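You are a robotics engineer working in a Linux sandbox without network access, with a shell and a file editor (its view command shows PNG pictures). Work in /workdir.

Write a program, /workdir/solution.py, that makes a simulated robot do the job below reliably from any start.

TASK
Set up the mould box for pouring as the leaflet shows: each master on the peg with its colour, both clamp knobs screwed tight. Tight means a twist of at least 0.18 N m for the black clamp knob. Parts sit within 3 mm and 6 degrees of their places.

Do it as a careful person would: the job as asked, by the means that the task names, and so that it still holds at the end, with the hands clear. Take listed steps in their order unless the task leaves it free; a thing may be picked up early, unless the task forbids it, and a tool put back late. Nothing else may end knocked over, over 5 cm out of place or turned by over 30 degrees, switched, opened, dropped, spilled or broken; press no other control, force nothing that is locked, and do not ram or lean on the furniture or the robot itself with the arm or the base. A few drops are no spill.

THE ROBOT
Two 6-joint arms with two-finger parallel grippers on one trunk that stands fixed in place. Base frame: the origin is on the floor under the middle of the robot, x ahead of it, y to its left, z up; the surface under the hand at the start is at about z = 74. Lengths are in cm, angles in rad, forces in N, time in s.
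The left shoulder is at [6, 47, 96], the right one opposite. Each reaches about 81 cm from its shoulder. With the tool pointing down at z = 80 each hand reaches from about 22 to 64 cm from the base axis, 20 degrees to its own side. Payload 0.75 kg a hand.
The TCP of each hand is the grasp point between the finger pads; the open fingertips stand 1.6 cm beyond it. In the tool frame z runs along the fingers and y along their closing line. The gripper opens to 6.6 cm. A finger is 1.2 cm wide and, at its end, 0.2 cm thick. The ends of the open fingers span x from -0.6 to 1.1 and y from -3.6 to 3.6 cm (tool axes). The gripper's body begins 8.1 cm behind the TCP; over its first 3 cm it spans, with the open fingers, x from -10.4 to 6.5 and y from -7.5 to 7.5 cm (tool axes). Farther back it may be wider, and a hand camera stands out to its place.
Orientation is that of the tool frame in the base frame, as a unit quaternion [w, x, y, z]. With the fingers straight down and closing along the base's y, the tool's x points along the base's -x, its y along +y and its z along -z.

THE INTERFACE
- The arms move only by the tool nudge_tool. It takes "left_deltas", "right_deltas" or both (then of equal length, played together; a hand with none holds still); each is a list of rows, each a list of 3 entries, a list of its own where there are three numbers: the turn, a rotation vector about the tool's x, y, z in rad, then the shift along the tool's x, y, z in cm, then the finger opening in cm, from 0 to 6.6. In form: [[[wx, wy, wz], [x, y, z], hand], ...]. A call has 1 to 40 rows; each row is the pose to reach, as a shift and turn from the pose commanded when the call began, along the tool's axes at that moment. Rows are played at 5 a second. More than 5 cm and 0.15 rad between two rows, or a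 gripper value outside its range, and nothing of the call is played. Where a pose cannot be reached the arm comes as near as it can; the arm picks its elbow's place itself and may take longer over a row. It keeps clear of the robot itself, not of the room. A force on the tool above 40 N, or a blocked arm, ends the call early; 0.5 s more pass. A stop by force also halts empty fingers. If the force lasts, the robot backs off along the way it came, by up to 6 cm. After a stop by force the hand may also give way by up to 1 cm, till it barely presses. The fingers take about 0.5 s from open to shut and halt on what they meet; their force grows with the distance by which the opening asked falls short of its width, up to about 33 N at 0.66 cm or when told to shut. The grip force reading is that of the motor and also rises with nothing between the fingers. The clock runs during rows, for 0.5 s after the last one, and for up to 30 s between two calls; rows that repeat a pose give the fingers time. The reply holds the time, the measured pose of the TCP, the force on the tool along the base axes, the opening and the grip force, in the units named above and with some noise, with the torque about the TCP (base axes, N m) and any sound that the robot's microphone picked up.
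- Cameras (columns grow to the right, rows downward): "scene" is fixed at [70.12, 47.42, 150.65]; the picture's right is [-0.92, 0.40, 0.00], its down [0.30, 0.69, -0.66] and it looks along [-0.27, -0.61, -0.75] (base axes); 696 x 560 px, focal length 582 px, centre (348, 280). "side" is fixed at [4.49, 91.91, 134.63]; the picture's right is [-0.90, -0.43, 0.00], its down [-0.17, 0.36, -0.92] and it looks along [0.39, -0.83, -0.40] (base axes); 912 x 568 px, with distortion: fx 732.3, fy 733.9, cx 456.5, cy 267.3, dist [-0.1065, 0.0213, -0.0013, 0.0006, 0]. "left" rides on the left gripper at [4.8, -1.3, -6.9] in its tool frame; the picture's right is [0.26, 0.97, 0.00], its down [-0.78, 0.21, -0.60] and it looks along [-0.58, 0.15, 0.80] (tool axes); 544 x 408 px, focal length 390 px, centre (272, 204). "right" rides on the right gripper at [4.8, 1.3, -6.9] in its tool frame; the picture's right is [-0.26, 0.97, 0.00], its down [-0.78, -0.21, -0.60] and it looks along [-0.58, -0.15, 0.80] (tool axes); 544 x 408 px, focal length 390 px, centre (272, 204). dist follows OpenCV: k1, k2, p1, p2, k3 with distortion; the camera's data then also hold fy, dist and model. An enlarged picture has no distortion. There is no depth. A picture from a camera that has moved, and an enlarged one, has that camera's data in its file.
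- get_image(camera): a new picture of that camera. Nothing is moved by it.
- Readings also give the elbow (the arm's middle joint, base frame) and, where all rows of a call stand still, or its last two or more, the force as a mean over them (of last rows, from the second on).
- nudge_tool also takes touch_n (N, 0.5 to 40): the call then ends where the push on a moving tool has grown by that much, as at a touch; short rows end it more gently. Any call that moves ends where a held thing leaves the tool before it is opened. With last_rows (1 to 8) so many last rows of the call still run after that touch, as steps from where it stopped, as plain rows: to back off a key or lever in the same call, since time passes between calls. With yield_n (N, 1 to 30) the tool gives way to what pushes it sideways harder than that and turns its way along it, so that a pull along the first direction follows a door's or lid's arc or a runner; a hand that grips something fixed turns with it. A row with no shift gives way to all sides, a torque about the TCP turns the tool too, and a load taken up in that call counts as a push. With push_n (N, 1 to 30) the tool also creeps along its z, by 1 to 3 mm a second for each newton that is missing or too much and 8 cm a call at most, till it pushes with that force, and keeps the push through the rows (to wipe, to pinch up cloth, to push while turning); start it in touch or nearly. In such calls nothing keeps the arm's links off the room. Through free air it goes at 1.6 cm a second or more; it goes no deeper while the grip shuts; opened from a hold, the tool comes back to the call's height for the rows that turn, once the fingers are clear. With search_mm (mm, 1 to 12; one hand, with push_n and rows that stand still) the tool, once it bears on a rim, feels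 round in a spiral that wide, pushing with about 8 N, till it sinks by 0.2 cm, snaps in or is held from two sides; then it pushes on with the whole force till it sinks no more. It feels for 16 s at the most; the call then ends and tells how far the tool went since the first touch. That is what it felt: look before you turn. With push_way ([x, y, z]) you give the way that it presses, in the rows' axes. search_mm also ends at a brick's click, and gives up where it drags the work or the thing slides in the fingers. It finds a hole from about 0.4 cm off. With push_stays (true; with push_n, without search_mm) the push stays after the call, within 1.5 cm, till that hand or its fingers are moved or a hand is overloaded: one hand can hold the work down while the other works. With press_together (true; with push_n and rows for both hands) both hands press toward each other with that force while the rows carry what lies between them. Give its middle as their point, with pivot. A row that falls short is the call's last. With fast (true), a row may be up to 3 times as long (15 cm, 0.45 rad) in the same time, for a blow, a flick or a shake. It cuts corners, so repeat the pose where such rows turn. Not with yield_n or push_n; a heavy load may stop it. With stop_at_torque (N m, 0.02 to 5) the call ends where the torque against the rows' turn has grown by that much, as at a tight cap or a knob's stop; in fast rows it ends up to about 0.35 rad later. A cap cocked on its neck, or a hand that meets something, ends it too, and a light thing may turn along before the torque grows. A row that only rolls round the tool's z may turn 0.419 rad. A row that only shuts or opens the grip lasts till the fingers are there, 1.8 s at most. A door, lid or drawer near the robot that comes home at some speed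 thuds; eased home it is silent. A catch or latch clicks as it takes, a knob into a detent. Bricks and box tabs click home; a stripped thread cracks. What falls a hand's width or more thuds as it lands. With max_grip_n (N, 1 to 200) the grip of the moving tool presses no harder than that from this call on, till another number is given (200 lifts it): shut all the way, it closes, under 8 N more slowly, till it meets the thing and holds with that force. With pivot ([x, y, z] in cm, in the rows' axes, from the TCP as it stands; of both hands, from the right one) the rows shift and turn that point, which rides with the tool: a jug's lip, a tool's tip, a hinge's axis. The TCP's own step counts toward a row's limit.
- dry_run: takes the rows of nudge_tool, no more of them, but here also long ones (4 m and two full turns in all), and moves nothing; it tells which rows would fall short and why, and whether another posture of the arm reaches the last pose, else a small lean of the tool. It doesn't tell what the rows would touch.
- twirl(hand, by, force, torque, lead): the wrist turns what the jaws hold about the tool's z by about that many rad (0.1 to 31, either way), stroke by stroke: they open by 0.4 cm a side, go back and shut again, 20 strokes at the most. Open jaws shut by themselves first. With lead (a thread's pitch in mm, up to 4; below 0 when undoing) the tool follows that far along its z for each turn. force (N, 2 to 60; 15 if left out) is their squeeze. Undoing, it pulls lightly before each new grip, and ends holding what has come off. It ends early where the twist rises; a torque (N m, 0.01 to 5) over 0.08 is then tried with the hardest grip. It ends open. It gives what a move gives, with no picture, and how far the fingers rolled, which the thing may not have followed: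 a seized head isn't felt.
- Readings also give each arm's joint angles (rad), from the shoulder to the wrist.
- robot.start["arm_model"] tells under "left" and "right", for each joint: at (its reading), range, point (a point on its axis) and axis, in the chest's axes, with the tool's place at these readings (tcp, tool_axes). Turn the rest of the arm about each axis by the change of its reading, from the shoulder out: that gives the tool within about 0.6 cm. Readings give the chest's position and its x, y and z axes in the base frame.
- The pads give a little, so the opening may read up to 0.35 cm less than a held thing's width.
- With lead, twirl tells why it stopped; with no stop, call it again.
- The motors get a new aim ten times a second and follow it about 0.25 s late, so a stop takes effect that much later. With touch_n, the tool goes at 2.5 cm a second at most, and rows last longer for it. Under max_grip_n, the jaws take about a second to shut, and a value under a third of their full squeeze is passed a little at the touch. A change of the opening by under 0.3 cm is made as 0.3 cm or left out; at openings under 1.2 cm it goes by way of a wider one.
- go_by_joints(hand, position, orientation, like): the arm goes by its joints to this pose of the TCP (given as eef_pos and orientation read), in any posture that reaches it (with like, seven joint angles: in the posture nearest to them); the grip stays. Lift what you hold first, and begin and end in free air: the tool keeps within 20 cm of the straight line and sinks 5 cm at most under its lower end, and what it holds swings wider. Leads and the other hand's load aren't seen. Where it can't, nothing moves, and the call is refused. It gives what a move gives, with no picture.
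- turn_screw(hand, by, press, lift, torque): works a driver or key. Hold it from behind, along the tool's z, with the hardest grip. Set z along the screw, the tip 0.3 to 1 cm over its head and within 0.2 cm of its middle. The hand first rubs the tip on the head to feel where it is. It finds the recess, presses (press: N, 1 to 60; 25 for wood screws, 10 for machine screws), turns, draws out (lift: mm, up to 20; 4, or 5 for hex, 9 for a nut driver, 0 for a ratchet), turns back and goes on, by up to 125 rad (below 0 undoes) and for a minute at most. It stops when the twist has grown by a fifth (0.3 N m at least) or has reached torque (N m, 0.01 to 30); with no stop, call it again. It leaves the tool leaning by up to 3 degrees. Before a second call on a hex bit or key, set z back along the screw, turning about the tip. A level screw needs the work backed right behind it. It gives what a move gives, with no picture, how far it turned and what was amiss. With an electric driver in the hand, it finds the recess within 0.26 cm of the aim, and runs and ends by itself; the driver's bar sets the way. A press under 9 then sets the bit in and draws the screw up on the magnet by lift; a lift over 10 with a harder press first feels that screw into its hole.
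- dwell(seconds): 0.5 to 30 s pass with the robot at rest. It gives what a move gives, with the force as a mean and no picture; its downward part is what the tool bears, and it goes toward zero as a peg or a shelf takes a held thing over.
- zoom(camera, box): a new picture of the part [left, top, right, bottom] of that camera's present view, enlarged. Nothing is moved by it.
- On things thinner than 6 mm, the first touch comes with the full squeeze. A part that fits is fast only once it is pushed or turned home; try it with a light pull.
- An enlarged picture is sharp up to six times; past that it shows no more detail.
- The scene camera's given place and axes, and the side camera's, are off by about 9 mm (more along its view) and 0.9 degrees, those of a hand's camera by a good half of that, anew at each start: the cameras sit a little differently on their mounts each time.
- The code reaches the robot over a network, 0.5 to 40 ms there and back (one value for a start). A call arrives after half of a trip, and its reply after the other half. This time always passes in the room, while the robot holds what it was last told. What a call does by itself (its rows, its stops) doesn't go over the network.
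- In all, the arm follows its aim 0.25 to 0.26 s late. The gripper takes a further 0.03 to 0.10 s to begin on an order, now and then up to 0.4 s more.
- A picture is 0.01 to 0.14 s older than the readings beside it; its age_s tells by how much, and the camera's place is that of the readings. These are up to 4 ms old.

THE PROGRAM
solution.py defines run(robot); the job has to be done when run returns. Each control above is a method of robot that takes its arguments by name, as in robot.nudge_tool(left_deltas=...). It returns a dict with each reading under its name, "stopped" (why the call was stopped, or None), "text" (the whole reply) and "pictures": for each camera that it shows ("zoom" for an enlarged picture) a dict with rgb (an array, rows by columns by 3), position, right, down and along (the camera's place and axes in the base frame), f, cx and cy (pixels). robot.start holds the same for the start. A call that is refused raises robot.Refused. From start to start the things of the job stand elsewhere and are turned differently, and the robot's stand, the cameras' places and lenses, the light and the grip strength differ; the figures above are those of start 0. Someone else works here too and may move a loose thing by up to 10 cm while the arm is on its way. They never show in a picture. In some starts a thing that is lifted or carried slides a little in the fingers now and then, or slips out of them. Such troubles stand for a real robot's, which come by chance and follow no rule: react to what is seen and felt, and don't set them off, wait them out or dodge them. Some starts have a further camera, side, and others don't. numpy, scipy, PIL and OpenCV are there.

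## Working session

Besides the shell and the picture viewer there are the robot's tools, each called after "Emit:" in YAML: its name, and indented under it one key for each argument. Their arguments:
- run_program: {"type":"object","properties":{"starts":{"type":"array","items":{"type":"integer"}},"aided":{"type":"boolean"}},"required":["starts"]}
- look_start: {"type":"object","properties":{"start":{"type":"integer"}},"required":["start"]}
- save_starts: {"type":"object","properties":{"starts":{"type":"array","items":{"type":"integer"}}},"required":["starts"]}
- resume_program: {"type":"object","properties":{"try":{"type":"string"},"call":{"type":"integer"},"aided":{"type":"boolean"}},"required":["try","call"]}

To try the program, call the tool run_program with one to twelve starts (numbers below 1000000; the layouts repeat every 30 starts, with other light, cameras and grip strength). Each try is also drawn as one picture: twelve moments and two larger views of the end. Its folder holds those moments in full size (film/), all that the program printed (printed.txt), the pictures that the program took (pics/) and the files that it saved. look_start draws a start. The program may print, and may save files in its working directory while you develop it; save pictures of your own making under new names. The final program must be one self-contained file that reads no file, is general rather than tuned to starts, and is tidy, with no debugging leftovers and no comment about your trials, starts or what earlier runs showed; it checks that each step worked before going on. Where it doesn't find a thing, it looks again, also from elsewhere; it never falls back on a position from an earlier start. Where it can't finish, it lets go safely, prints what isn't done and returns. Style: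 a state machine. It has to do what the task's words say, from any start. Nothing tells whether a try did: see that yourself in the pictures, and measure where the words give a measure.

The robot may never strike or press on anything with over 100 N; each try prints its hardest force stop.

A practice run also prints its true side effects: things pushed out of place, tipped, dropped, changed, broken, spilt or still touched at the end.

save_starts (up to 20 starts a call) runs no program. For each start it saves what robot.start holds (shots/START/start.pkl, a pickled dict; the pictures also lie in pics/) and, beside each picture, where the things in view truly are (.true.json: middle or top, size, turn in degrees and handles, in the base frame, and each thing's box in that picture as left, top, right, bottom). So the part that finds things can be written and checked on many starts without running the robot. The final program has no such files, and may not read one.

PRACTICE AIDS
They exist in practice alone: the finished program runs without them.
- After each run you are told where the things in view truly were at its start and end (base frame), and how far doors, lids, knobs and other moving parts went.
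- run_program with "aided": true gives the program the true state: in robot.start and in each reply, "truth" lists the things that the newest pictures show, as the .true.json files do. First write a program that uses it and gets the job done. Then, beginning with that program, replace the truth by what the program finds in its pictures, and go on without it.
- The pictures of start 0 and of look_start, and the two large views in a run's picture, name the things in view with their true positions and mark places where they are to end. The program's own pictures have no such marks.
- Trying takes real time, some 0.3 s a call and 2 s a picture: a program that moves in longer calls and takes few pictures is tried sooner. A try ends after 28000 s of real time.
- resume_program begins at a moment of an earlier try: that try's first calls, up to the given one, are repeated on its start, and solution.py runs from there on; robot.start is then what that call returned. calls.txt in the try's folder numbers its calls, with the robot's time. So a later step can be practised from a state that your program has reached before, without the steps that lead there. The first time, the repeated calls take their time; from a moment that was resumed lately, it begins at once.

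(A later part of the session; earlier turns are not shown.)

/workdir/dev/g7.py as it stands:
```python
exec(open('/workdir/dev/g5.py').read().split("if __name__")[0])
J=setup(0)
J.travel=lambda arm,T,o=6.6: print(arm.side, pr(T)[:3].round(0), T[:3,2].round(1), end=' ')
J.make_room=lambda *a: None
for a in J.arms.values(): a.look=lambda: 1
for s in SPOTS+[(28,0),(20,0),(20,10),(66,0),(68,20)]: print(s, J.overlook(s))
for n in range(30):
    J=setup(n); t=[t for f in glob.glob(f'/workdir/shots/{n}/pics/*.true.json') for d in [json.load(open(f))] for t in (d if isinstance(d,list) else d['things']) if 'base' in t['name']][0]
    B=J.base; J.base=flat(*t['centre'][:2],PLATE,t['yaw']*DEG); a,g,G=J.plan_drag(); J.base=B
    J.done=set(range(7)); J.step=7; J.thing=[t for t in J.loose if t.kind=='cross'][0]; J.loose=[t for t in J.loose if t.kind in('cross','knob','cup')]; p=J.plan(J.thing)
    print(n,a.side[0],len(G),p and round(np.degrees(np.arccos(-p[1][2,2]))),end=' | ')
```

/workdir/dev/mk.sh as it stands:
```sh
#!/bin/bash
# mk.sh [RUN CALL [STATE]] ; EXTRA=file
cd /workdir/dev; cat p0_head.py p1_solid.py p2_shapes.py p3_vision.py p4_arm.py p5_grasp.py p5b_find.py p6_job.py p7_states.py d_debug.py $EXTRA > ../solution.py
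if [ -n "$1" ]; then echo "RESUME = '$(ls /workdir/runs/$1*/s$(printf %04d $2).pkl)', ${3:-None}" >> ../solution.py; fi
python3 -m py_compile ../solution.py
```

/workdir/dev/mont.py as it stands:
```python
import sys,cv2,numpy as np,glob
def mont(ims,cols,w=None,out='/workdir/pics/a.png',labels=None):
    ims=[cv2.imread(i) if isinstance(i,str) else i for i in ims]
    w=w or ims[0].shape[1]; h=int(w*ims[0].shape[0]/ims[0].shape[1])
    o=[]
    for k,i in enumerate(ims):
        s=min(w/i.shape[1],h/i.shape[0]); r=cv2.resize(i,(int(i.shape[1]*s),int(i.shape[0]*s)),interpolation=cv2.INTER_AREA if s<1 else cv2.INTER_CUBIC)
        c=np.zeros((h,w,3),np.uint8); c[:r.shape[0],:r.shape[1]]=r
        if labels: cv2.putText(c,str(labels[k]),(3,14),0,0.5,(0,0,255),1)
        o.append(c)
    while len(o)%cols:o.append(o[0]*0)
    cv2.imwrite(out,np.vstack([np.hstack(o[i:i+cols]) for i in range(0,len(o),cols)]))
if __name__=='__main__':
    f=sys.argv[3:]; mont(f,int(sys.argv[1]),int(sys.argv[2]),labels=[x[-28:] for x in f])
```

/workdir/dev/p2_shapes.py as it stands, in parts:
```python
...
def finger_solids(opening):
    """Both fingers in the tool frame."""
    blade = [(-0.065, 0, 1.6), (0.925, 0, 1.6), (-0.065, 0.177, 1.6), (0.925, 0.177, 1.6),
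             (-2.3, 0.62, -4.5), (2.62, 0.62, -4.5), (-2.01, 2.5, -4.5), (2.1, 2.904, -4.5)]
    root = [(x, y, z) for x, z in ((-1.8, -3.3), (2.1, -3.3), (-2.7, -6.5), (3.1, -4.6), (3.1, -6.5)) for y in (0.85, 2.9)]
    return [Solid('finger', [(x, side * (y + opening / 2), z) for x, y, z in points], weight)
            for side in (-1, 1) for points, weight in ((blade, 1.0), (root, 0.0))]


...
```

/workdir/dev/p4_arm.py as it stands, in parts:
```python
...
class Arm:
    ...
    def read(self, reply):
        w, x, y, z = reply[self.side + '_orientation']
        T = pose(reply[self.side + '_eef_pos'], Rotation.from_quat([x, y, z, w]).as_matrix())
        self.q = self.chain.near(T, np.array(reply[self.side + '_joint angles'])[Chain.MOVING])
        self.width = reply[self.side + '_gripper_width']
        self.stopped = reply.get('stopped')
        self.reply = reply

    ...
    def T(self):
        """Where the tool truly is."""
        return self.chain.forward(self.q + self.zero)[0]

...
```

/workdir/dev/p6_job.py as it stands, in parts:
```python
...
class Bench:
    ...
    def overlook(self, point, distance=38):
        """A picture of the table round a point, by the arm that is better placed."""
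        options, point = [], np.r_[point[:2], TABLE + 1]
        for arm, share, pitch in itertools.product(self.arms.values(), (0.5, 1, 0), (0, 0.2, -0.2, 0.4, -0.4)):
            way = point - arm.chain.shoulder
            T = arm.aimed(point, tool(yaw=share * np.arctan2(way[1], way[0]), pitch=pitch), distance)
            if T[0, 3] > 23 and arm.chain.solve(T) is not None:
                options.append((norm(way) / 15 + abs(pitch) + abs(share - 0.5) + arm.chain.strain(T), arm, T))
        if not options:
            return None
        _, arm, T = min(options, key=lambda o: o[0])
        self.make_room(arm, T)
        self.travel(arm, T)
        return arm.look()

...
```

```bash
cd /workdir/dev; python3 - <<'E'
def sub(f,a,b,n=1):
    s=open(f).read(); assert s.count(a)>=1,(f,a); open(f,'w').write(s.replace(a,b) if n==0 else s.replace(a,b,n))
f='p2_shapes.py'
sub(f,'''    blade = [(-0.065, 0, 1.6), (0.925, 0, 1.6), (-0.065, 0.177, 1.6), (0.925, 0.177, 1.6),
             (-2.3, 0.62, -4.5), (2.62, 0.62, -4.5), (-2.01, 2.5, -4.5), (2.1, 2.904, -4.5)]
''','''    tip = np.array([(-0.065, 0, 1.6), (0.925, 0, 1.6), (-0.065, 0.177, 1.6), (0.925, 0.177, 1.6)])
    foot = np.array([(-2.3, 0.62, -4.5), (2.62, 0.62, -4.5), (-2.01, 2.5, -4.5), (2.1, 2.904, -4.5)])
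    waist = 0.85 * tip + 0.15 * foot
''')
sub(f,"for points, weight in ((blade, 1.0), (root, 0.0))]","for points, weight in (([*tip, *waist], 1.0), ([*waist, *foot], 1.0), (root, 0.0))]")
f='p6_job.py'
sub(f,"(0, 0.2, -0.2, 0.4, -0.4)):\n            way","(0, 0.2, -0.2, 0.4, -0.4, -0.6)):\n            way")
sub(f,"if T[0, 3] > 23 and","if T[0, 3] > 22 and")
E
python3 g7.py | tail -6; ./mk.sh
```

```text
right [ 22.  -5. 104.] [-0.1 -0.2 -1. ] (28, 0) 1
(20, 0) None
left [ 25.   7. 104.] [-0.6  0.  -0.8] (20, 10) 1
right [44. -4. 95.] [ 0.4  0.1 -0.9] (66, 0) 1
left [50. 20. 99.] [ 0.2 -0.  -1. ] (68, 20) 1
0 r 2 0 | 1 r 2 0 | 2 r 2 0 | 3 r 2 0 | 4 r 2 0 | 5 r 2 12 | 6 r 2 0 | 7 r 2 12 | 8 r 2 0 | 9 r 2 0 | 10 r 2 0 | 11 l 2 12 | 12 r 2 0 | 13 r 2 12 | 14 r 2 0 | 15 r 2 0 | 16 r 2 0 | 17 r 2 0 | 18 r 2 0 | 19 l 1 12 | 20 r 2 0 | 21 r 2 6 | 22 l 2 6 | 23 r 2 6 | 24 r 2 6 | 25 r 2 0 | 26 l 2 12 | 27 r 2 6 | 28 r 2 0 | 29 r 2 6 | 
```

Emit:
run_program:
  starts: [40,41,42,43]
  aided: true

```text
start 40: the program ran to its end; ended at 1191 s after 1176 calls; force stops 2, the hardest at 42 N; side effects: mb knob0 is still touched; mb knob1 is still touched; picture: runs/025_start40/film.png
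truly, at the start (base frame, cm): mould box base middle [50.1, -15.1, 78.4], turned -56.0 degrees; grey nozzle master middle [48.0, 5.8, 76.1], turned -90.0 degrees; red nose master middle [48.0, 18.2, 76.2], turned -90.0 degrees; yellow tank master middle [48.0, 12.0, 76.2], turned -90.0 degrees; long mould wall middle [66.0, 15.5, 77.0], turned -90.0 degrees; short mould wall middle [55.5, 17.5, 77.0], turned -90.0 degrees; long mould wall middle [61.0, 15.5, 77.0], turned -90.0 degrees; short mould wall middle [55.5, 7.5, 77.0], turned -90.0 degrees; green clamp cross middle [62.7, -40.8, 75.7], turned -88.0 degrees; orange pouring cup middle [49.5, -35.3, 76.3], turned -88.0 degrees; black clamp knob middle [49.8, -42.1, 75.2], turned -88.0 degrees; black clamp knob middle [50.0, -48.3, 75.2], turned -88.0 degrees; cream mould tray middle [56.0, 12.0, 74.7], turned -90.0 degrees; grey mould tray middle [55.7, -41.1, 74.8], turned -88.0 degrees; blue t-shirt middle [53.7, 40.8, 78.6], its own corners (two of the hem, then the upper outer ends) [[54.3, 43.5, 78.6], [44.5, 39.6, 74.1], [52.2, 43.3, 74.1], [60.3, 29.2, 74.1]], the middle of its top edge [52.7, 37.7, 74.7], 12% lying open; mould leaflet middle [80.6, -14.4, 87.3], turned -89.0 degrees
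truly, at the end (base frame, cm): mould box base middle [29.6, -3.9, 78.4], turned -41.0 degrees; grey nozzle master middle [27.0, -1.6, 77.1], turned 32.0 degrees; red nose master middle [29.6, -3.8, 77.2], turned -118.0 degrees; yellow tank master middle [32.2, -6.1, 77.2], turned -15.0 degrees; long mould wall middle [27.1, -6.7, 78.0], turned -41.0 degrees; short mould wall middle [25.0, 0.0, 78.0], turned -131.0 degrees; long mould wall middle [32.0, -1.0, 78.0], turned 140.0 degrees; short mould wall middle [34.1, -7.8, 78.0], turned -131.0 degrees; green clamp cross middle [29.6, -3.8, 81.0], turned -41.0 degrees; orange pouring cup middle [49.2, -34.2, 76.3], turned -89.0 degrees; black clamp knob middle [36.0, -9.3, 82.7], turned -100.0 degrees; black clamp knob middle [36.0, -9.3, 84.8], turned 35.0 degrees; cream mould tray middle [57.4, 12.9, 74.7], turned -91.0 degrees; grey mould tray middle [55.3, -40.2, 74.8], turned -89.0 degrees; mould leaflet middle [80.6, -14.4, 87.3], turned -89.0 degrees
Not done: knob, knob, cup

start 41: the program ran to its end; ended at 997 s after 932 calls; force stops 1, the hardest at 40 N; side effects: none; picture: runs/025_start41/film.png
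truly, at the start (base frame, cm): mould box base middle [56.6, 1.5, 78.4], turned 20.0 degrees; grey nozzle master middle [48.0, 20.8, 76.1], turned -90.0 degrees; red nose master middle [48.0, 33.2, 76.2], turned -90.0 degrees; yellow tank master middle [48.0, 27.0, 76.2], turned -90.0 degrees; long mould wall middle [66.0, 30.5, 77.0], turned -90.0 degrees; short mould wall middle [55.5, 32.5, 77.0], turned -90.0 degrees; long mould wall middle [61.0, 30.5, 77.0], turned -90.0 degrees; short mould wall middle [55.5, 22.5, 77.0], turned -90.0 degrees; green clamp cross middle [61.6, -24.6, 75.7], turned -84.0 degrees; orange pouring cup middle [48.0, -19.9, 76.3], turned -84.0 degrees; black clamp knob middle [48.7, -26.7, 75.2], turned -84.0 degrees; black clamp knob middle [49.3, -32.9, 75.2], turned -84.0 degrees; cream mould tray middle [56.0, 27.0, 74.7], turned -90.0 degrees; grey mould tray middle [54.6, -25.3, 74.8], turned -84.0 degrees; blue t-shirt middle [53.7, 55.8, 78.6], its own corners (two of the hem, then the upper outer ends) [[54.3, 58.5, 78.6], [44.5, 54.6, 74.1], [52.2, 58.3, 74.1], [60.3, 44.2, 74.1]], the middle of its top edge [52.7, 52.7, 74.7], 12% lying open
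truly, at the end (base frame, cm): mould box base middle [36.5, -5.9, 78.4], turned -9.0 degrees; grey nozzle master middle [33.1, -5.4, 77.1], turned -68.0 degrees; red nose master middle [36.5, -5.9, 77.2], turned 125.0 degrees; yellow tank master middle [39.9, -6.5, 77.2], turned 103.0 degrees; long mould wall middle [35.9, -9.7, 78.0], turned 171.0 degrees; short mould wall middle [42.4, -6.8, 78.0], turned -99.0 degrees; long mould wall middle [37.1, -2.2, 78.0], turned -9.0 degrees; short mould wall middle [30.6, -4.9, 78.0], turned -99.0 degrees; green clamp cross middle [36.5, -5.9, 81.0], turned -9.0 degrees; orange pouring cup middle [47.6, -18.9, 76.3], turned -87.0 degrees; black clamp knob middle [44.8, -7.3, 82.2], turned 152.0 degrees; black clamp knob middle [45.7, -7.5, 83.8], turned 68.0 degrees; cream mould tray middle [56.8, 27.0, 74.7], turned -90.0 degrees; blue t-shirt middle [53.7, 55.8, 78.6], its own corners (two of the hem, then the upper outer ends) [[54.3, 58.5, 78.6], [44.5, 54.6, 74.1], [52.2, 58.3, 74.1], [60.3, 44.2, 74.1]], the middle of its top edge [52.7, 52.7, 74.7], 12% lying open; grey mould tray middle [54.1, -24.5, 74.8], turned -85.0 degrees
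Not done: knob, knob, cup

start 42: the program ran to its end; ended at 775 s after 784 calls; force stops 0; side effects: none; picture: runs/025_start42/film.png
truly, at the start (base frame, cm): mould box base middle [54.7, -3.2, 78.4], turned 136.0 degrees; grey nozzle master middle [48.0, 15.8, 76.1], turned -90.0 degrees; red nose master middle [48.0, 28.2, 76.2], turned -90.0 degrees; yellow tank master middle [48.0, 22.0, 76.2], turned -90.0 degrees; long mould wall middle [66.0, 25.5, 77.0], turned -90.0 degrees; short mould wall middle [55.5, 27.5, 77.0], turned -90.0 degrees; long mould wall middle [61.0, 25.5, 77.0], turned -90.0 degrees; short mould wall middle [55.5, 17.5, 77.0], turned -90.0 degrees; green clamp cross middle [61.4, -30.3, 75.7], turned -87.0 degrees; orange pouring cup middle [48.1, -25.0, 76.3], turned -87.0 degrees; black clamp knob middle [48.5, -31.8, 75.2], turned -87.0 degrees; black clamp knob middle [48.8, -38.0, 75.2], turned -87.0 degrees; cream mould tray middle [56.0, 22.0, 74.7], turned -90.0 degrees; blue t-shirt middle [53.7, 50.8, 78.6], its own corners (two of the hem, then the upper outer ends) [[54.2, 53.5, 78.6], [44.5, 49.6, 74.1], [52.1, 53.4, 74.1], [60.2, 39.3, 74.1]], the middle of its top edge [52.7, 47.7, 74.7], 12% lying open
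truly, at the end (base frame, cm): mould box base middle [28.9, -1.6, 78.4], turned 150.0 degrees; grey nozzle master middle [31.8, -3.3, 77.1], turned -165.0 degrees; red nose master middle [28.9, -1.6, 77.2], turned -119.0 degrees; yellow tank master middle [26.0, 0.0, 77.2], turned 179.0 degrees; long mould wall middle [30.8, 1.6, 78.0], turned 150.0 degrees; short mould wall middle [34.1, -4.6, 78.0], turned -120.0 degrees; long mould wall middle [27.0, -4.9, 78.0], turned -30.0 degrees; short mould wall middle [23.7, 1.4, 78.0], turned -120.0 degrees; green clamp cross middle [28.9, -1.7, 81.0], turned -30.0 degrees; orange pouring cup middle [48.3, -25.9, 76.3], turned -85.0 degrees; black clamp knob middle [21.6, 2.5, 82.8], turned 41.0 degrees; black clamp knob middle [36.2, -5.8, 82.8], turned -114.0 degrees; cream mould tray middle [55.9, 22.2, 74.7], turned -90.0 degrees
Not done: knob, cup

start 43: the program ran to its end; ended at 804 s after 796 calls; force stops 0; side effects: none; picture: runs/025_start43/film.png
truly, at the start (base frame, cm): mould box base middle [48.8, -4.1, 78.4], turned 160.0 degrees; grey nozzle master middle [48.0, 15.8, 76.1], turned -90.0 degrees; red nose master middle [48.0, 28.2, 76.2], turned -90.0 degrees; yellow tank master middle [48.0, 22.0, 76.2], turned -90.0 degrees; long mould wall middle [66.0, 25.5, 77.0], turned -90.0 degrees; short mould wall middle [55.5, 27.5, 77.0], turned -90.0 degrees; long mould wall middle [61.0, 25.5, 77.0], turned -90.0 degrees; short mould wall middle [55.5, 17.5, 77.0], turned -90.0 degrees; green clamp cross middle [62.8, -27.1, 75.7], turned -91.0 degrees; orange pouring cup middle [49.9, -20.9, 76.3], turned -91.0 degrees; black clamp knob middle [49.8, -27.7, 75.2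], turned -91.0 degrees; black clamp knob middle [49.6, -33.9, 75.2], turned -91.0 degrees; cream mould tray middle [56.0, 22.0, 74.7], turned -90.0 degrees
truly, at the end (base frame, cm): mould box base middle [29.0, 0.0, 78.4], turned 157.0 degrees; grey nozzle master middle [32.1, -1.4, 77.1], turned -158.0 degrees; red nose master middle [29.0, 0.0, 77.2], turned -114.0 degrees; yellow tank master middle [25.9, 1.3, 77.2], turned -174.0 degrees; long mould wall middle [30.5, 3.4, 78.0], turned 157.0 degrees; short mould wall middle [34.5, -2.4, 78.0], turned -113.0 degrees; long mould wall middle [27.5, -3.5, 78.0], turned -23.0 degrees; short mould wall middle [23.5, 2.3, 78.0], turned -113.0 degrees; green clamp cross middle [29.0, 0.0, 81.0], turned -23.0 degrees; orange pouring cup middle [29.1, 0.0, 82.1], turned -48.0 degrees; black clamp knob middle [21.3, 3.3, 82.7], turned -115.0 degrees; black clamp knob middle [36.7, -3.3, 82.2], turned 168.0 degrees; blue t-shirt middle [53.7, 50.8, 78.6], its own corners (two of the hem, then the upper outer ends) [[54.2, 53.5, 78.6], [44.5, 49.6, 74.1], [52.1, 53.4, 74.1], [60.2, 39.3, 74.1]], the middle of its top edge [52.7, 47.7, 74.7], 12% lying open; grey mould tray middle [55.0, -28.4, 74.8], turned -86.0 degrees; cream mould tray middle [55.6, 22.2, 74.7], turned -89.0 degrees; yellow duster middle [49.3, -57.6, 75.6], its own corners [[53.8, -54.2, 74.1], [60.3, -62.9, 74.1], [39.9, -53.6, 74.5], [38.1, -50.3, 75.1]], 24% lying open
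The mould box is set up.
```

```bash
cd /workdir; W=175 ./l 025_start43 | sed -n '/plan knob/,$p' | grep -v "trim\|base [01]\.\|stops so\|^[0-9. ]*== \|measure near" | head -90
```

```text
 554.0 plan knob right tip [-0.24 -0.14 0.35] way [0. 0. -1.] lean [0. 0. 0.] 46.767
 558.6 see knob 0.82 50 [0.01 0.06 -0.02 -0.01 0.01 -1.31]
 560.1 see knob 0.789 95 [-0.07 0.02 0.04 0.09 0.01 0.44]
 563.9 at grasp [0.09 0. -0.12 0.05 -0.05 0.19] width 2.77
 566.3 in hand 2.77 0.802 86 [-0.01 -0.07 -0.13 0.3 -0.11 0.]
 566.3 seat [8.45 0. 6. -0. -0. -165.] 0.0
 576.9 slid? 0.619 0.626 [0.03 0.01 -0.02 0.56 -1.35 0.]
 583.8 PECK knob 0 [0. 0.] [-0.01 0.14 1.94 0.23 0.04 0.13] -> [0. -0.13 0.49 -1.19 0.32 0.07] [-1.6, -4.3, 2.9]
 585.5 down [0. -0.12 0.49 -1.29 0.28 0.06] w 2.86 [-0.5, -2.3, 6.4] twist 0.0 q5 0.928 true [0.08 0.01 0.6 -0. -0. -120.] [28.8 0. 157.]
 588.0 stroke [-0. 0. 0.32 -2.19 -1.69 -104.03] w 2.86 [-0.9, -6.0, 5.7] twist 0.049 q5 2.744 true [0.08 0.01 0.6 0. 0. 138.] [28.8 0. 157.]
 592.3 knob 0.327 113 [-0.03 -0.04 0.06 0.01 0.02 0.43] in tool [-0.09 -0.04 1.58 47.93 173.09 -0.25]
 594.5 regrip [-0. 0. 0.32 -2.19 -1.69 -104.03] w 2.77 [-1.3, -3.3, -0.8] twist -0.023 q5 -2.484 true [0.09 -0.09 0.6 0. 0. 139.] [28.8 0. 157.]
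 598.0 STOPPED nudge_tool stopped in row 9 (right hand): the torque grew by the amount asked; the commanded pose is now the measured one
 598.0 stroke [-0.12 -0.41 0.22 -1.54 2.14 80.04] w 2.63 [-0.4, -1.8, -0.1] twist 0.001 q5 0.588 true [0.08 0.01 0.5 0. 0. -51.] [28.8 0.1 157.]
 601.2 knob 0.311 119 [0.11 0.49 -0.02 -0.02 0.05 -13.11] in tool [0.11 -0.17 1.68 -177.73 26.37 -0.51]
 602.3 regrip [-0.12 -0.41 0.22 -1.54 2.14 80.04] w 2.66 [0.1, -0.2, 4.6] twist 0.032 q5 -2.56 true [0.08 0.01 0.5 0. 0. -52.] [28.8 0.1 157.]
 603.6 tighten [-0.15 -0.41 0.22 -1.42 2.28 76.08] w 2.63 [0.0, 0.3, 0.3] twist 0.094 q5 -2.494 true [0.08 0.01 0.5 0. 0. -56.] [28.8 0.1 157.]
 604.8 tighten [-0.18 -0.41 0.22 -1.57 2.2 71.54] w 2.63 [-0.5, 1.3, -0.2] twist 0.094 q5 -2.413 true [0.08 0.01 0.5 0. 0. -61.] [28.8 0.1 157.]
 606.1 tighten [-0.22 -0.39 0.22 -1.48 2.08 66.83] w 2.63 [-0.3, 1.2, 0.1] twist 0.103 q5 -2.332 true [0.08 0.01 0.5 0. 0. -65.] [28.8 0.1 157.]
 607.3 tighten [-0.24 -0.37 0.22 -1.63 2.02 62.62] w 2.63 [0.0, 2.0, -0.4] twist 0.035 q5 -2.257 true [0.08 0.01 0.5 0. 0. -70.] [28.8 0.1 157.]
 608.6 tighten [-0.26 -0.33 0.24 -1.65 1.93 57.85] w 2.63 [0.5, 2.1, -0.5] twist 0.073 q5 -2.174 true [0.08 0.01 0.5 0. 0. -75.] [28.8 0.1 157.]
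 609.8 tighten [-0.29 -0.32 0.24 -1.67 1.86 53.58] w 2.63 [0.2, 1.0, 1.1] twist 0.104 q5 -2.099 true [0.08 0.01 0.5 0. 0. -79.] [28.8 0.1 157.]
 611.1 tighten [-0.31 -0.29 0.24 -1.7 1.66 48.75] w 2.63 [0.7, 1.0, 0.4] twist 0.053 q5 -2.013 true [0.09 -0.09 0.5 0. 0. -84.] [28.8 0.1 157.]
 612.4 tighten [-0.33 -0.26 0.24 -1.72 1.59 44.28] w 2.63 [0.4, 2.1, -0.1] twist 0.063 q5 -1.935 true [0.09 -0.09 0.5 0. 0. -88.] [28.8 0.1 157.]
 613.6 tighten [-0.35 -0.24 0.24 -1.73 1.53 39.8] w 2.63 [0.1, 1.4, -0.3] twist 0.083 q5 -1.857 true [0.09 -0.09 0.5 -0. -0. -93.] [28.8 0.1 157.]
 614.9 tighten [-0.36 -0.22 0.2 -1.73 1.47 35.11] w 2.63 [-0.3, 2.7, 0.4] twist 0.053 q5 -1.776 true [0.09 -0.09 0.5 -0. -0. -98.] [28.8 0.1 157.]
 616.1 tighten [-0.37 -0.19 0.2 -1.75 1.42 30.85] w 2.63 [0.5, 5.8, 0.5] twist 0.062 q5 -1.702 true [0.09 -0.09 0.5 -0. -0. -102.] [28.8 0.1 157.]
 617.4 tighten [-0.38 -0.16 0.2 -1.75 1.37 26.34] w 2.63 [1.7, 4.7, 0.6] twist 0.091 q5 -1.623 true [0.09 -0.09 0.5 -0. -0. -107.] [28.8 0.1 157.]
 618.2 relaxed [-0.39 -0.15 0.2 -1.63 1.35 26.23] w 2.63 [-0.1, 0.5, 0.1] twist -0.065 q5 -1.622 true [0.09 -0.09 0.5 -0. -0. -107.] [28.8 0.1 157.]
 620.4 CHECK knob [-0.06 -0.08 0.15 -2.7 -0.17 16.02] [0.15 0.15] true [0.09 -0.09 0.5 -0. -0. -107.]
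 620.4 plan knob right tip [-0.24 0.14 0.35] way [0. 0. -1.] lean [0. 0. 0.] 45.09
 629.9 see knob 0.92 50 [-0.01 0.1 0. 0. 0.01 -0.37]
 631.4 see knob 0.663 98 [-0.19 0.03 0.18 -0.04 0.19 0.7]
 635.1 at grasp [0.15 -0.11 0.04 -0.21 -0.29 -0.16] width 2.77
 637.4 in hand 2.77 0.786 84 [0.03 -0.01 -0.08 0.05 -0.17 0.]
 637.4 seat [-8.45 0. 6. 0. 0. -60.] 0.0
 648.7 PECK knob 0 [0. 0.] [0.04 -0.01 1.74 -0.41 0.16 0.4] -> [0.01 0.09 1.19 -0.04 0.46 0.42] [-0.7, -0.6, 9.7]
 648.7 SEEN [0.07 0.01 1.21 -0.17 0.62 0.36] depth [0.19 0.19] true [0.2 -0.05 1.2 -0. -0. -120.]
 653.9 PECK knob 1 [-0. 0.] [0.07 -0.07 1.83 -0.25 -0.09 -0.15] -> [0.23 -0.11 1.41 -0.14 -0.05 -0.08] [-0.2, -0.7, 9.7]
 657.7 PECK knob 2 [0.01 -0.07] [0.1 -0.1 1.84 -0.14 -0.03 0.4] -> [0.13 -0.09 1.39 -0.03 0.27 0.42] [-4.6, -6.1, 8.8]
 661.3 PECK knob 3 [0.06 0.08] [0.13 0.06 1.86 0.11 -0.3 -0.25] -> [0.21 0.04 1.4 0.11 -0.31 -0.22] [-3.5, -5.4, 8.5]
 661.3 slid? 0.465 0.865 [0.08 0.09 -0.16 -0.85 0.4 -0.02]
 661.3 SEEN [0.4 -0.05 1.28 0.58 0.45 -0.28] depth [0.12 0.12] true [0.5 -0.08 1.4 -0. -0. -120.]
 667.8 PECK knob 4 [-0.12 -0.02] [-0. -0.05 1.8 -0.3 -0.24 -0.5] -> [-0.1 0. 1.11 0.02 0.16 -0.46] [-1.8, -2.1, 5.1]
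 672.9 PECK knob 5 [0.12 -0.08] [0.21 -0.12 1.72 -0.15 -0.29 -0.36] -> [0.24 -0.1 1.21 0.17 -0.14 -0.34] [-4.1, -5.7, 5.3]
 676.5 PECK knob 6 [-0.04 0.15] [0.06 0.1 1.7 -0.35 0.12 0.23] -> [-0.17 0.16 0.81 0.29 0.67 -0.05] [-2.0, -2.1, 1.2]
 678.2 down [-0.21 0.15 0.62 0.34 0.82 0.02] w 2.83 [-2.2, -3.5, 0.4] twist 0.007 q5 -0.152 true [0.01 0.08 0.7 -0. -0. -120.] [28.8 0.1 157.]
 680.4 stroke [0. 0.01 0.45 0.58 -1.14 -165.78] w 2.86 [-2.4, -3.7, 2.3] twist 0.091 q5 2.739 true [-0. -0.02 0.6 0. 0. 74.] [28.8 0.1 157.]
 684.6 knob 0.72 93 [0.03 0.06 0.09 -0.01 0.03 0.56] in tool [0.14 0.07 1.92 -128.47 -125.05 0.03]
 686.8 regrip [0. 0.01 0.45 0.58 -1.14 -165.78] w 2.83 [-1.8, -2.7, 1.8] twist 0.008 q5 -2.488 true [0.11 0.07 0.6 0. 0. 74.] [28.9 0.1 157.]
 690.0 stroke [-0.01 0.1 0.42 0.53 -0.21 -105.37] w 2.83 [-1.1, -1.8, 2.1] twist 0.049 q5 2.74 true [0.01 0.08 0.5 0. 0. 136.] [28.9 0.1 157.]
 694.3 knob 0.891 92 [0.1 0.09 0.01 -0.05 0. 3.12] in tool [0.12 -0.01 1.95 -174.94 -39.23 -0.61]
 696.4 regrip [-0.01 0.1 0.42 0.53 -0.21 -105.37] w 2.83 [-0.8, -1.9, -0.5] twist -0.023 q5 -2.481 true [0.01 0.08 0.5 0. 0. 136.] [28.9 0.1 157.]
 700.1 stroke [-0.09 0.15 0.38 0.51 0.49 -44.2] w 2.83 [-1.2, -2.1, -0.6] twist 0.049 q5 2.733 true [-0. -0.02 0.4 -0. -0. -159.] [28.8 0.1 157.]
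 704.3 knob 0.926 95 [0.13 0.09 -0.03 -0. -0.05 6.18] in tool [0.12 0.12 1.89 -169.53 59.15 -1.16]
 706.3 regrip [-0.09 0.15 0.38 0.51 0.49 -44.2] w 2.8 [-1.7, -1.2, 0.4] twist -0.032 q5 -2.486 true [-0. -0.02 0.4 -0. -0. -157.] [28.8 0.1 157.]
 709.9 stroke [-0.3 0.2 0.33 0.77 1.3 16.48] w 2.77 [-1.1, -2.5, 0.1] twist 0.051 q5 2.736 true [-0. -0.02 0.3 -0. -0. -91.] [28.8 0. 157.]
 714.0 knob 0.887 97 [0.12 0.2 -0.07 0.07 0. 13.36] in tool [0.08 0.21 2.02 107.6 -144.1 1.72]
 716.1 regrip [-0.3 0.2 0.33 0.77 1.3 16.48] w 2.77 [0.9, 1.2, 3.0] twist 0.023 q5 -2.489 true [-0. -0.02 0.3 -0. -0. -91.] [28.8 0. 157.]
 719.8 stroke [-0.37 0.09 0.28 0.52 1.45 76.91] w 2.77 [0.8, 0.4, 1.6] twist 0.024 q5 2.738 true [-0. -0.02 0.3 0. 0. -30.] [28.8 0. 157.]
 724.0 knob 0.892 93 [0.03 0.28 -0.11 0.06 0.02 13.57] in tool [0.13 0.17 1.99 20.3 -178.28 1.32]
 725.9 regrip [-0.37 0.09 0.28 0.52 1.45 76.91] w 2.77 [-0.6, -1.5, 0.6] twist 0.039 q5 -2.485 true [0.01 0.08 0.3 0. 0. -30.] [28.9 0. 157.]
 729.6 stroke [-0.34 -0.06 0.26 0.38 1.21 137.39] w 2.77 [-1.7, -3.0, 2.8] twist 0.012 q5 2.74 true [0.01 0.08 0.2 0. 0. 29.] [28.9 0. 157.]
 733.8 knob 0.894 94 [-0.1 0.22 -0.14 0.06 0.04 12.77] in tool [0.12 0.27 2.08 -70.62 -164.95 0.7]
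 736.0 regrip [-0.34 -0.06 0.26 0.38 1.21 137.39] w 2.77 [-0.1, 0.9, 1.6] twist 0.023 q5 -2.488 true [0.01 0.08 0.2 0. 0. 30.] [28.9 0. 157.]
 739.6 stroke [-0.15 -0.11 0.24 -0.04 -0.61 -162.19] w 2.77 [-1.6, -1.9, 0.5] twist 0.01 q5 2.739 true [0.01 0.08 0.1 0. 0. 90.] [28.9 0. 157.]
 743.8 knob 0.856 97 [-0.14 0.06 -0.21 0.03 -0. 11.98] in tool [0.26 0.08 2.04 -143.45 -107.19 0.29]
 745.8 regrip [-0.15 -0.11 0.24 -0.04 -0.61 -162.19] w 2.77 [-2.5, -4.1, 0.8] twist -0.0 q5 -2.483 true [0.01 0.08 0.1 0. 0. 90.] [28.9 0. 157.]
 749.4 stroke [-0.1 0.05 0.2 0.51 0.71 -101.41] w 2.77 [-2.0, -5.9, 0.0] twist 0.04 q5 2.733 true [0.14 0.01 0. 0. 0. 151.] [28.9 -0.1 156.]
 753.6 knob 0.919 86 [-0.01 -0.11 -0.26 0.03 -0.04 11.61] in tool [0.17 0.2 2.11 -178.28 -21.14 -0.83]
 755.8 regrip [-0.1 0.05 0.2 0.51 0.71 -101.41] w 2.77 [-2.5, -3.7, -0.5] twist 0.077 q5 -2.49 true [-0.09 0.09 0. 0. 0. 150.] [28.9 0. 157.]
 757.4 STOPPED nudge_tool stopped in row 5 (right hand): the torque grew by the amount asked; the commanded pose is now the measured one
 757.4 stroke [-0.83 -0.64 0.19 -0.07 -0.79 -178.57] w 2.69 [2.9, 0.3, 3.0] twist -0.009 q5 -1.154 true [0.01 0.08 0. 0. 0. 74.] [29. 0.1 157.]
 759.6 knob 0.17 94 [-0.34 0.2 -0.08 -0. -0.01 0.97] in tool [0.45 0.41 1.94 -131.58 -121.76 -0.04]
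 761.3 regrip [-0.83 -0.64 0.19 -0.07 -0.79 -178.57] w 2.72 [1.3, 3.2, 3.1] twist -0.008 q5 -2.214 true [0.01 0.08 0. 0. 0. 73.] [29. 0. 157.]
 762.5 tighten [-0.86 -0.61 0.2 0.01 0.68 179.47] w 2.72 [-0.1, -0.2, -0.2] twist 0.359 q5 -2.181 true [0.01 0.08 0. 0. 0. 71.] [29. 0. 157.]
 763.4 relaxed [-0.85 -0.61 0.2 0.01 0.68 179.36] w 2.72 [0.2, -1.3, -0.9] twist -0.171 q5 -2.178 true [0.01 0.08 0. 0. 0. 71.] [29. 0. 157.]
 765.6 CHECK knob [-0.08 -0.01 -0.12 -1.55 -1.9 -168.48] [-0.12 -0.12] true [0.01 0.08 0. 0. 0. 71.]
 765.6 plan cup right tip [0. 0. 2.3] way [0. 0. -1.] lean [0. 0. 0.] 49.421
 772.2 see cup 0.922 64 [0.15 0.09 0.12 0.08 -0.03 -0.]
 773.7 see cup 0.871 140 [-0.35 -0.03 0.7 -0.07 -0.07 -0.]
 778.7 at grasp [0.02 0.04 -0.09 0.36 -0.16 0.05] width 4.12
 781.0 in hand 4.12 0.758 120 [-0.02 -0.06 -0.05 -0.22 -0.45 0.]
 781.0 seat [0. 0. 4.83 -0. -0. -120.] 0.0
 786.4 slid? 0.654 0.801 [0.14 0.31 -0.11 5.47 -2.42 -0.02]
 791.0 PECK cup 0 [0. 0.] [0.08 -0.02 1.5 0.07 -0.24 -0.25] -> [-0.02 -0.06 0.29 -0.22 0.47 -0.45] [-0.1, -0.4, 2.3]
 791.7 home [0.07 -0.08 0.25 -0.47 0.04 -0.16] [1.5, 2.4, 5.1]
 794.0 CHECK cup [0.11 -0.07 -0.02 -0.95 -1.13 0.12] [-0.02 -0.02] true [0.08 -0.06 0.07 0. 0. -85.]
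```

```bash
cd /workdir; for r in 40 41 42 43; do echo "--- $r"; W=150 ./l 025_start$r | grep "SETBACK\|STOPPED\|NO PLAN\|TEXT" | head -14; done; cat runs/025_start43/printed.txt | tail -5; ls runs/025_start43 | grep -v "^v\|^s0"
```

```text
--- 40
 36.2 TEXT right hand out of reach, approached as far as the arm can: row 5 (row 5: the arm would meet the robot's body; short by 0.5 cm and 0.017 rad
 491.9 STOPPED nudge_tool stopped in row 11 (right hand): the torque grew by the amount asked; the commanded pose is now the measured one
 507.3 STOPPED nudge_tool stopped in row 1 (right hand): the held thing left the tool; the commanded pose is now the measured one
 670.7 SETBACK the knob does not go in
 786.1 SETBACK the knob does not go in
 923.5 SETBACK the knob does not go in
1103.2 SETBACK the knob does not go in
1154.5 STOPPED nudge_tool stopped in row 4 (right hand): the force on the tool passed its limit at 42 N (the readings are from after the stop); the co
1154.5 SETBACK stopped in row 4 (right hand): the force on the tool passed its limit at 42 N (the readings are from after the stop); the commanded pos
1190.8 STOPPED nudge_tool stopped in row 4 (right hand): the force on the tool passed its limit at 42 N (the readings are from after the stop); the co
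1190.8 SETBACK stopped in row 4 (right hand): the force on the tool passed its limit at 42 N (the readings are from after the stop); the commanded pos
--- 41
 755.2 STOPPED nudge_tool stopped in row 4 (right hand): the force on the tool passed its limit at 40 N (the readings are from after the stop); the co
 755.2 SETBACK stopped in row 4 (right hand): the force on the tool passed its limit at 40 N (the readings are from after the stop); the commanded pos
 942.8 SETBACK the knob does not go in
 981.8 SETBACK lost the knob
 996.6 NO PLAN knob [19.12 -0.59 75.77 65.45 -64.79 -70.81]
--- 42
 24.5 STOPPED nudge_tool stopped in row 8 (right hand): the held thing left the tool; the commanded pose is now the measured one
 24.5 SETBACK stopped in row 8 (right hand): the held thing left the tool; the commanded pose is now the measured one
 55.2 STOPPED nudge_tool stopped in row 15 (right hand): the held thing left the tool; the commanded pose is now the measured one
 55.2 SETBACK stopped in row 15 (right hand): the held thing left the tool; the commanded pose is now the measured one
 352.3 SETBACK the long wall does not go in
 561.8 STOPPED nudge_tool stopped in row 4 (right hand): the torque grew by the amount asked; the commanded pose is now the measured one
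 669.5 SETBACK the knob does not go in
 704.3 STOPPED nudge_tool stopped in row 3 (right hand): the torque grew by the amount asked; the commanded pose is now the measured one
 775.0 NO PLAN knob [16.32 0.79 75.73 77.83 44.72 48.08]
--- 43
 23.9 STOPPED nudge_tool stopped in row 16 (right hand): the held thing left the tool; the commanded pose is now the measured one
 23.9 SETBACK stopped in row 16 (right hand): the held thing left the tool; the commanded pose is now the measured one
 52.4 TEXT left hand out of reach, approached as far as the arm can: row 4 (row 4: the arm would meet the robot's body; short by 1.0 cm and 0.017 rad)
 59.0 TEXT left hand out of reach, approached as far as the arm can: row 1 (row 1: the arm can't take that pose from this posture; short by 0.0 cm and
 516.3 SETBACK the cross does not go in
 598.0 STOPPED nudge_tool stopped in row 9 (right hand): the torque grew by the amount asked; the commanded pose is now the measured one
 757.4 STOPPED nudge_tool stopped in row 5 (right hand): the torque grew by the amount asked; the commanded pose is now the measured one
The mould box is set up.
calls.txt
film
film.png
log.txt
pics
printed.txt
solution.py
```

```bash
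cd /workdir; W=165 ./l 025_start40 470 720| grep -v "trim\|base [01]\.\|stops so\|^[0-9. ]*== \|measure near\|tighten\|slid" | head -48
```

```text
 475.4 PECK knob 0 [0. 0.] [0.08 -0.11 2.1 -0.29 -0.05 0.32] -> [-0.14 0.08 0.43 0.65 0.43 0.11] [-0.2, -0.8, 2.5]
 477.6 down [-0.15 0.1 0.35 0.65 0.43 0.22] w 2.83 [-1.4, -2.9, 3.6] twist -0.031 q5 -1.764 true [0.07 -0.01 0.6 -0. -0. -119.] [29.2 0.1 -22.]
 481.8 stroke [-0.07 0.1 0.1 0.95 -0.24 102.37] w 2.83 [0.0, 0.9, 2.5] twist 0.02 q5 2.736 true [0.07 -0.01 0.5 0. 0. -13.] [29.2 0.1 -22.]
 486.0 knob 0.705 78 [-0.12 0.04 0.22 0.02 -0.01 7.88] in tool [0.15 -0.19 1.5 -60.21 -169.02 -0.32]
 487.9 regrip [-0.07 0.1 0.1 0.95 -0.24 102.37] w 2.8 [1.3, 2.8, 3.6] twist -0.058 q5 -2.486 true [-0.01 0.05 0.5 0. 0. -12.] [29.2 0.1 -22.]
 491.9 STOPPED nudge_tool stopped in row 11 (right hand): the torque grew by the amount asked; the commanded pose is now the measured one
 491.9 stroke [-0.58 0.56 0.03 0.07 3.04 -138.06] w 2.77 [1.4, 3.5, 4.6] twist -0.02 q5 1.697 true [0.04 -0.01 0.5 0. 0. 117.] [29.3 -0.2 -24.]
 496.2 knob 0.708 72 [-0.23 0.11 0.15 -0.01 -0. 14.94] in tool [-0.33 -0.27 1.5 178.3 22.63 0.08]
 497.3 regrip [-0.58 0.56 0.03 0.07 3.04 -138.06] w 2.38 [0.7, -1.2, -0.4] twist 0.052 q5 -2.504 true [0.05 0. 0.5 0. 0. 136.] [29.1 -0.7 -27.]
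 507.3 STOPPED nudge_tool stopped in row 1 (right hand): the held thing left the tool; the commanded pose is now the measured one
 513.2 relaxed [-2.11 -0.41 0.09 1.86 -3.08 170.66] w 0.0 [2.2, 0.9, 0.1] twist 0.013 q5 -1.631 true [0.05 0. 0.5 0. 0. 160.] [28.8 -0.6 -27.]
 524.1 search knob 90 [25.44 0.84 75.76 13.87] 0.778 18 0.473 1.0 True
 524.1 search knob 0 [41.6 -4.48 74.53 40.84] 0.75 16 0.472 0.984 True
 524.1 search knob 90 [40.98 -4.33 75.81 114.97] 0.75 20 0.418 0.965 True
 534.7 search knob 90 [41.68 -6.49 75.86 -9.9] 0.75 16 0.447 0.97 True
 534.7 search knob 0 [42.41 -7.1 74.52 10.75] 0.688 16 0.613 0.955 True
 534.7 search knob 90 [41.74 -6.52 75.84 -25.55] 0.882 17 0.44 0.972 True
 534.7 search knob 90 [41.45 -6.49 75.78 -5.41] 0.733 15 0.412 0.967 True
 534.7 search knob 90 [27.55 -0.36 75.77 -28.06] 0.765 17 0.42 0.886 True
 554.7 search knob 180 [40.88 -3.51 76.08 0.05] 0.706 17 0.352 0.985 True
 554.7 search knob 90 [40.12 -3.32 75.76 33.49] 0.882 17 0.398 0.934 True
 554.7 search knob 90 [39.81 -3.24 75.77 -111.49] 0.75 16 0.22 0.946 True
 554.7 search knob 180 [40.85 -3.54 76.1 0.04] 0.684 19 0.346 0.978 True
 554.7 search knob 90 [40.23 -3.33 75.72 33.18] 0.789 19 0.425 0.959 True
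 554.7 search knob 90 [41.2 -3.11 75.9 -74.56] 0.75 16 0.398 1.0 True
 554.7 search knob 90 [18.45 1.56 75.73 -73.34] 0.702 47 1.0 0.693 True
 554.7 FOUND knob [18.45 1.56 75.73 64.82 -63.79 -73.34] true (([18.62, -5.96, 6.88]), [2.9, 2.9, 1.6])
 554.7 plan knob right tip [-0.24 0.14 0.35] way [0. 0. -1.] lean [0. 0. 0.] 44.142
 561.5 see knob 0.98 49 [-0.5 0.35 -0.1 -0.02 -0.05 -2.03]
 563.1 see knob 0.67 91 [-0.04 0.12 0.09 0.02 0.01 0.53]
 567.1 at grasp [0.04 -0.13 -0.07 0.06 0.21 0.04] width 2.77
 569.4 in hand 2.77 0.835 79 [0.02 -0.03 -0.02 -0.03 -0.06 -0.]
 569.4 seat [8.45 0. 6. 0. 0. 120.] 0.0
 585.0 PECK knob 0 [0. 0.] [0.13 -0.13 1.99 -0.49 -0.15 -0.08] -> [0.37 -0.3 1.96 -0.44 -0.25 -0.24] [-4.4, -5.9, 18.9]
 585.0 SEEN [0.48 -0.29 2.05 -0.23 -0.1 -0.08] depth [-0.65 -0.65] true [0.04 0.03 0.5 -0. -0. -178.]
 591.2 PECK knob 1 [-0. 0.] [0.07 -0.01 1.63 -0.26 -0.26 -0.06] -> [0.1 -0.04 1.63 -0.47 -0.37 -0.06] [-2.4, -1.0, 14.1]
 594.8 PECK knob 2 [0.01 -0.07] [0.07 -0.16 1.78 -0.26 -0.26 0.09] -> [0.11 -0.16 1.63 -0.21 -0.37 0.09] [-1.3, -3.2, 12.1]
 599.9 PECK knob 3 [0.06 0.08] [0.06 0.05 1.62 -0.16 0.04 -0.06] -> [0.07 0.06 1.61 -0.01 -0.01 -0.06] [-1.8, -2.7, 12.9]
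 599.9 SEEN [-0.08 0.16 2.03 0.24 0.98 0.19] depth [-0.63 -0.63] true [0.04 0.03 0.5 -0. -0. -177.]
 604.5 PECK knob 4 [-0.12 -0.02] [-0.05 -0.09 1.99 -0.13 -0.29 0.07] -> [-0.05 -0.13 1.97 -0.08 -0.39 0.07] [-2.2, -3.9, 16.8]
 609.0 PECK knob 5 [0.12 -0.08] [0.17 -0.17 1.95 -0.58 -0.66 -0.29] -> [0.16 -0.21 1.91 -0.38 -0.55 -0.35] [-3.3, -5.9, 17.0]
 614.8 PECK knob 6 [-0.04 0.15] [0.03 0.03 1.97 -0.49 -0.35 0.07] -> [-0.01 -0.1 1.93 -0.13 -0.03 -0.09] [-5.0, -7.8, 17.5]
 614.8 SEEN [0.1 -0.13 1.96 -0.1 0.1 -0.] depth [-0.56 -0.56] true [0.04 0.03 0.5 -0. -0. -178.]
 628.3 PECK knob 7 [-0.08 -0.15] [0.09 -0.31 2.03 0.24 -0.62 -0.32] -> [0.14 -0.35 1.95 0.49 -0.61 -0.17] [-2.4, -3.1, 18.7]
 640.8 PECK knob 8 [0.17 0.06] [0.2 0.02 1.99 -0.28 -0.37 0.09] -> [0.22 0.02 1.92 -0.34 -0.27 0.09] [-3.0, -4.4, 17.7]
 645.3 PECK knob 9 [-0.18 0.08] [-0.13 -0.04 1.98 -0.38 -0.42 0.09] -> [-0.09 -0.06 1.94 -0.13 -0.16 0.09] [-3.8, -5.7, 18.5]
 645.3 SEEN [-0.03 0.07 2.03 0.01 -0.24 -0.05] depth [-0.63 -0.63] true [0.04 0.03 0.5 -0. -0. -180.]
 658.2 PECK knob 10 [0.09 -0.19] [0.19 -0.35 2.07 0.06 -0.36 0.56] -> [0.16 -0.39 2.04 0.27 -0.26 0.56] [-1.9, -2.5, 18.4]
```

```bash
cd /workdir; for r in 40 41 42 43; do echo "--- $r"; ./l 025_start$r | awk '/PECK/{k=$3; if($4=="master"||$4=="wall")k=k$4; n++} /CHECK|SETBACK/{if(n)printf "%s:%d ", k, n; n=0}'; echo; ./l 025_start$r | grep "zero\|mount" | cut -c1-220;  ./l 025_start$r | grep "== " | awk '{printf "%s@%d ", $3,$1}' | cut -c1-260; echo; done
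```

```text
--- 40
greymaster:1 yellowmaster:4 redmaster:1 longwall:1 longwall:1 shortwall:3 shortwall:3 cross:1 knob:13 knob:12 knob:12 knob:12 
 2.8 mount left [-0.34 0.35 0.93 -0. -0.01 -0.01] 0.985
 5.6 mount right [0.11 -0.34 -0.26 0. -0. 0.02] 0.914
 8.0 mount right [0.11 -0.34 -0.25 0. -0.01 0.02] 0.909
 10.3 mount right [-0.06 -0.65 0.34 -0. -0.01 0.] 0.952
 92.8 zero [([-1.35, -0.36, 0.21, 2.48, 0.1 , -2.72]), ([-0.27, 0.11, -0.12, -0.43, -0.18, -2.31])] [29.72 -0.18 75.4 0. 0. -22.78] [29.4 -0.2 75.4 0. 0. -23.]
 491.9 STOPPED nudge_tool stopped in row 11 (right hand): the torque grew by the amount asked; the commanded pose is now the measured one
prepare@0 find_base@10 bring_base@13 bring_base@42 bring_base@63 calibrate@63 survey@92 next_step@113 pick@113 carry@132 insert@146 seat_part@150 check@153 next_step@153 pick@153 carry@165 insert@174 seat_part@199 check@204 next_step@204 pick@204 carry@217 ins

--- 41
greymaster:2 yellowmaster:3 redmaster:3 longwall:1 longwall:1 shortwall:1 shortwall:2 cross:1 knob:12 knob:12 
 2.2 mount left [-0.43 -0.04 0.09 0. -0.01 0.01] 0.955
 5.8 mount right [0.56 -0.34 -0.55 -0. -0. 0.] 0.99
 91.9 zero [([0.23, -0.31, 0.24, -3.14, -0.44, -2.66]), ([-0.79, -0.49, 0.1 , 3.18, -2.75, -5.58])] [29.35 0.17 75.4 0. 0. -3.47] [28.6 -0.1 75.4 0. 0. -4.]
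prepare@0 find_base@5 bring_base@9 bring_base@15 bring_base@43 bring_base@64 calibrate@64 survey@91 next_step@112 pick@112 mislaid@122 survey@122 next_step@158 pick@158 carry@168 insert@178 seat_part@188 check@191 next_step@191 pick@191 carry@203 insert@214 se

--- 42
greymaster:1 yellowmaster:1 redmaster:1 longwall:12 longwall:1 longwall:1 shortwall:2 shortwall:1 cross:1 knob:1 knob:12 
 2.4 mount left [-0.29 0.17 0.51 0.01 0.01 -0.01] 0.929
 4.8 mount left [-0.29 0.17 0.51 0.01 0. -0.] 0.952
 8.4 mount right [-0.21 0.06 0.42 -0. -0. -0.01] 0.981
 141.8 zero [([0.51, 0.11, 0.06, -2.97, 1.3 , 0.9]), ([2.79, 0.22, 0.15, -6.45, -1.58, 0.38])] [29. -0.37 75.4 0. 0. 156.39] [29.1 -0.5 75.4 0. 0. 156.]
 561.8 STOPPED nudge_tool stopped in row 4 (right hand): the torque grew by the amount asked; the commanded pose is now the measured one
 704.3 STOPPED nudge_tool stopped in row 3 (right hand): the torque grew by the amount asked; the commanded pose is now the measured one
prepare@0 find_base@8 bring_base@11 recover@24 find_base@30 bring_base@34 recover@55 find_base@64 bring_base@67 bring_base@95 bring_base@114 calibrate@114 survey@141 next_step@162 pick@162 carry@174 insert@183 seat_part@187 check@190 next_step@190 pick@190 car

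--- 43
greymaster:1 yellowmaster:1 redmaster:1 longwall:2 longwall:1 shortwall:1 shortwall:1 cross:12 cross:2 knob:1 knob:7 cup:1 
 2.6 mount left [0.17 0.22 0.26 0. -0.01 0.] 0.961
 6.4 mount right [0.37 0.32 -0.09 -0. -0. -0.01] 0.993
 111.1 zero [([-0.58, -0.22, 0.06, 0.8 , 1.25, 0.51]), ([1.04, -0.02, 0.18, -3.67, 0.29, -2.49])] [28.78 0.01 75.4 0. 0. 157.27] [28.9 0. 75.4 0. 0. 157.]
 598.0 STOPPED nudge_tool stopped in row 9 (right hand): the torque grew by the amount asked; the commanded pose is now the measured one
 757.4 STOPPED nudge_tool stopped in row 5 (right hand): the torque grew by the amount asked; the commanded pose is now the measured one
prepare@0 find_base@6 bring_base@9 recover@23 find_base@30 bring_base@33 bring_base@63 bring_base@82 calibrate@82 survey@111 next_step@134 pick@134 carry@147 insert@156 seat_part@160 check@163 next_step@163 pick@163 carry@177 insert@185 seat_part@191 check@195
```

```bash
cd /workdir; a=$(ls runs/025_start40/v*knob.jpg | sed -n '3,4p'); b=$(ls runs/025_start43/v*knob.jpg | sed -n '3,4p;8p;15p'); echo $a $b; python3 dev/mont.py 3 540 $a $b
```

```text
runs/025_start40/v136_knob.jpg runs/025_start40/v137_knob.jpg runs/025_start43/v172_knob.jpg runs/025_start43/v173_knob.jpg runs/025_start43/v191_knob.jpg runs/025_start43/v198_knob.jpg
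```

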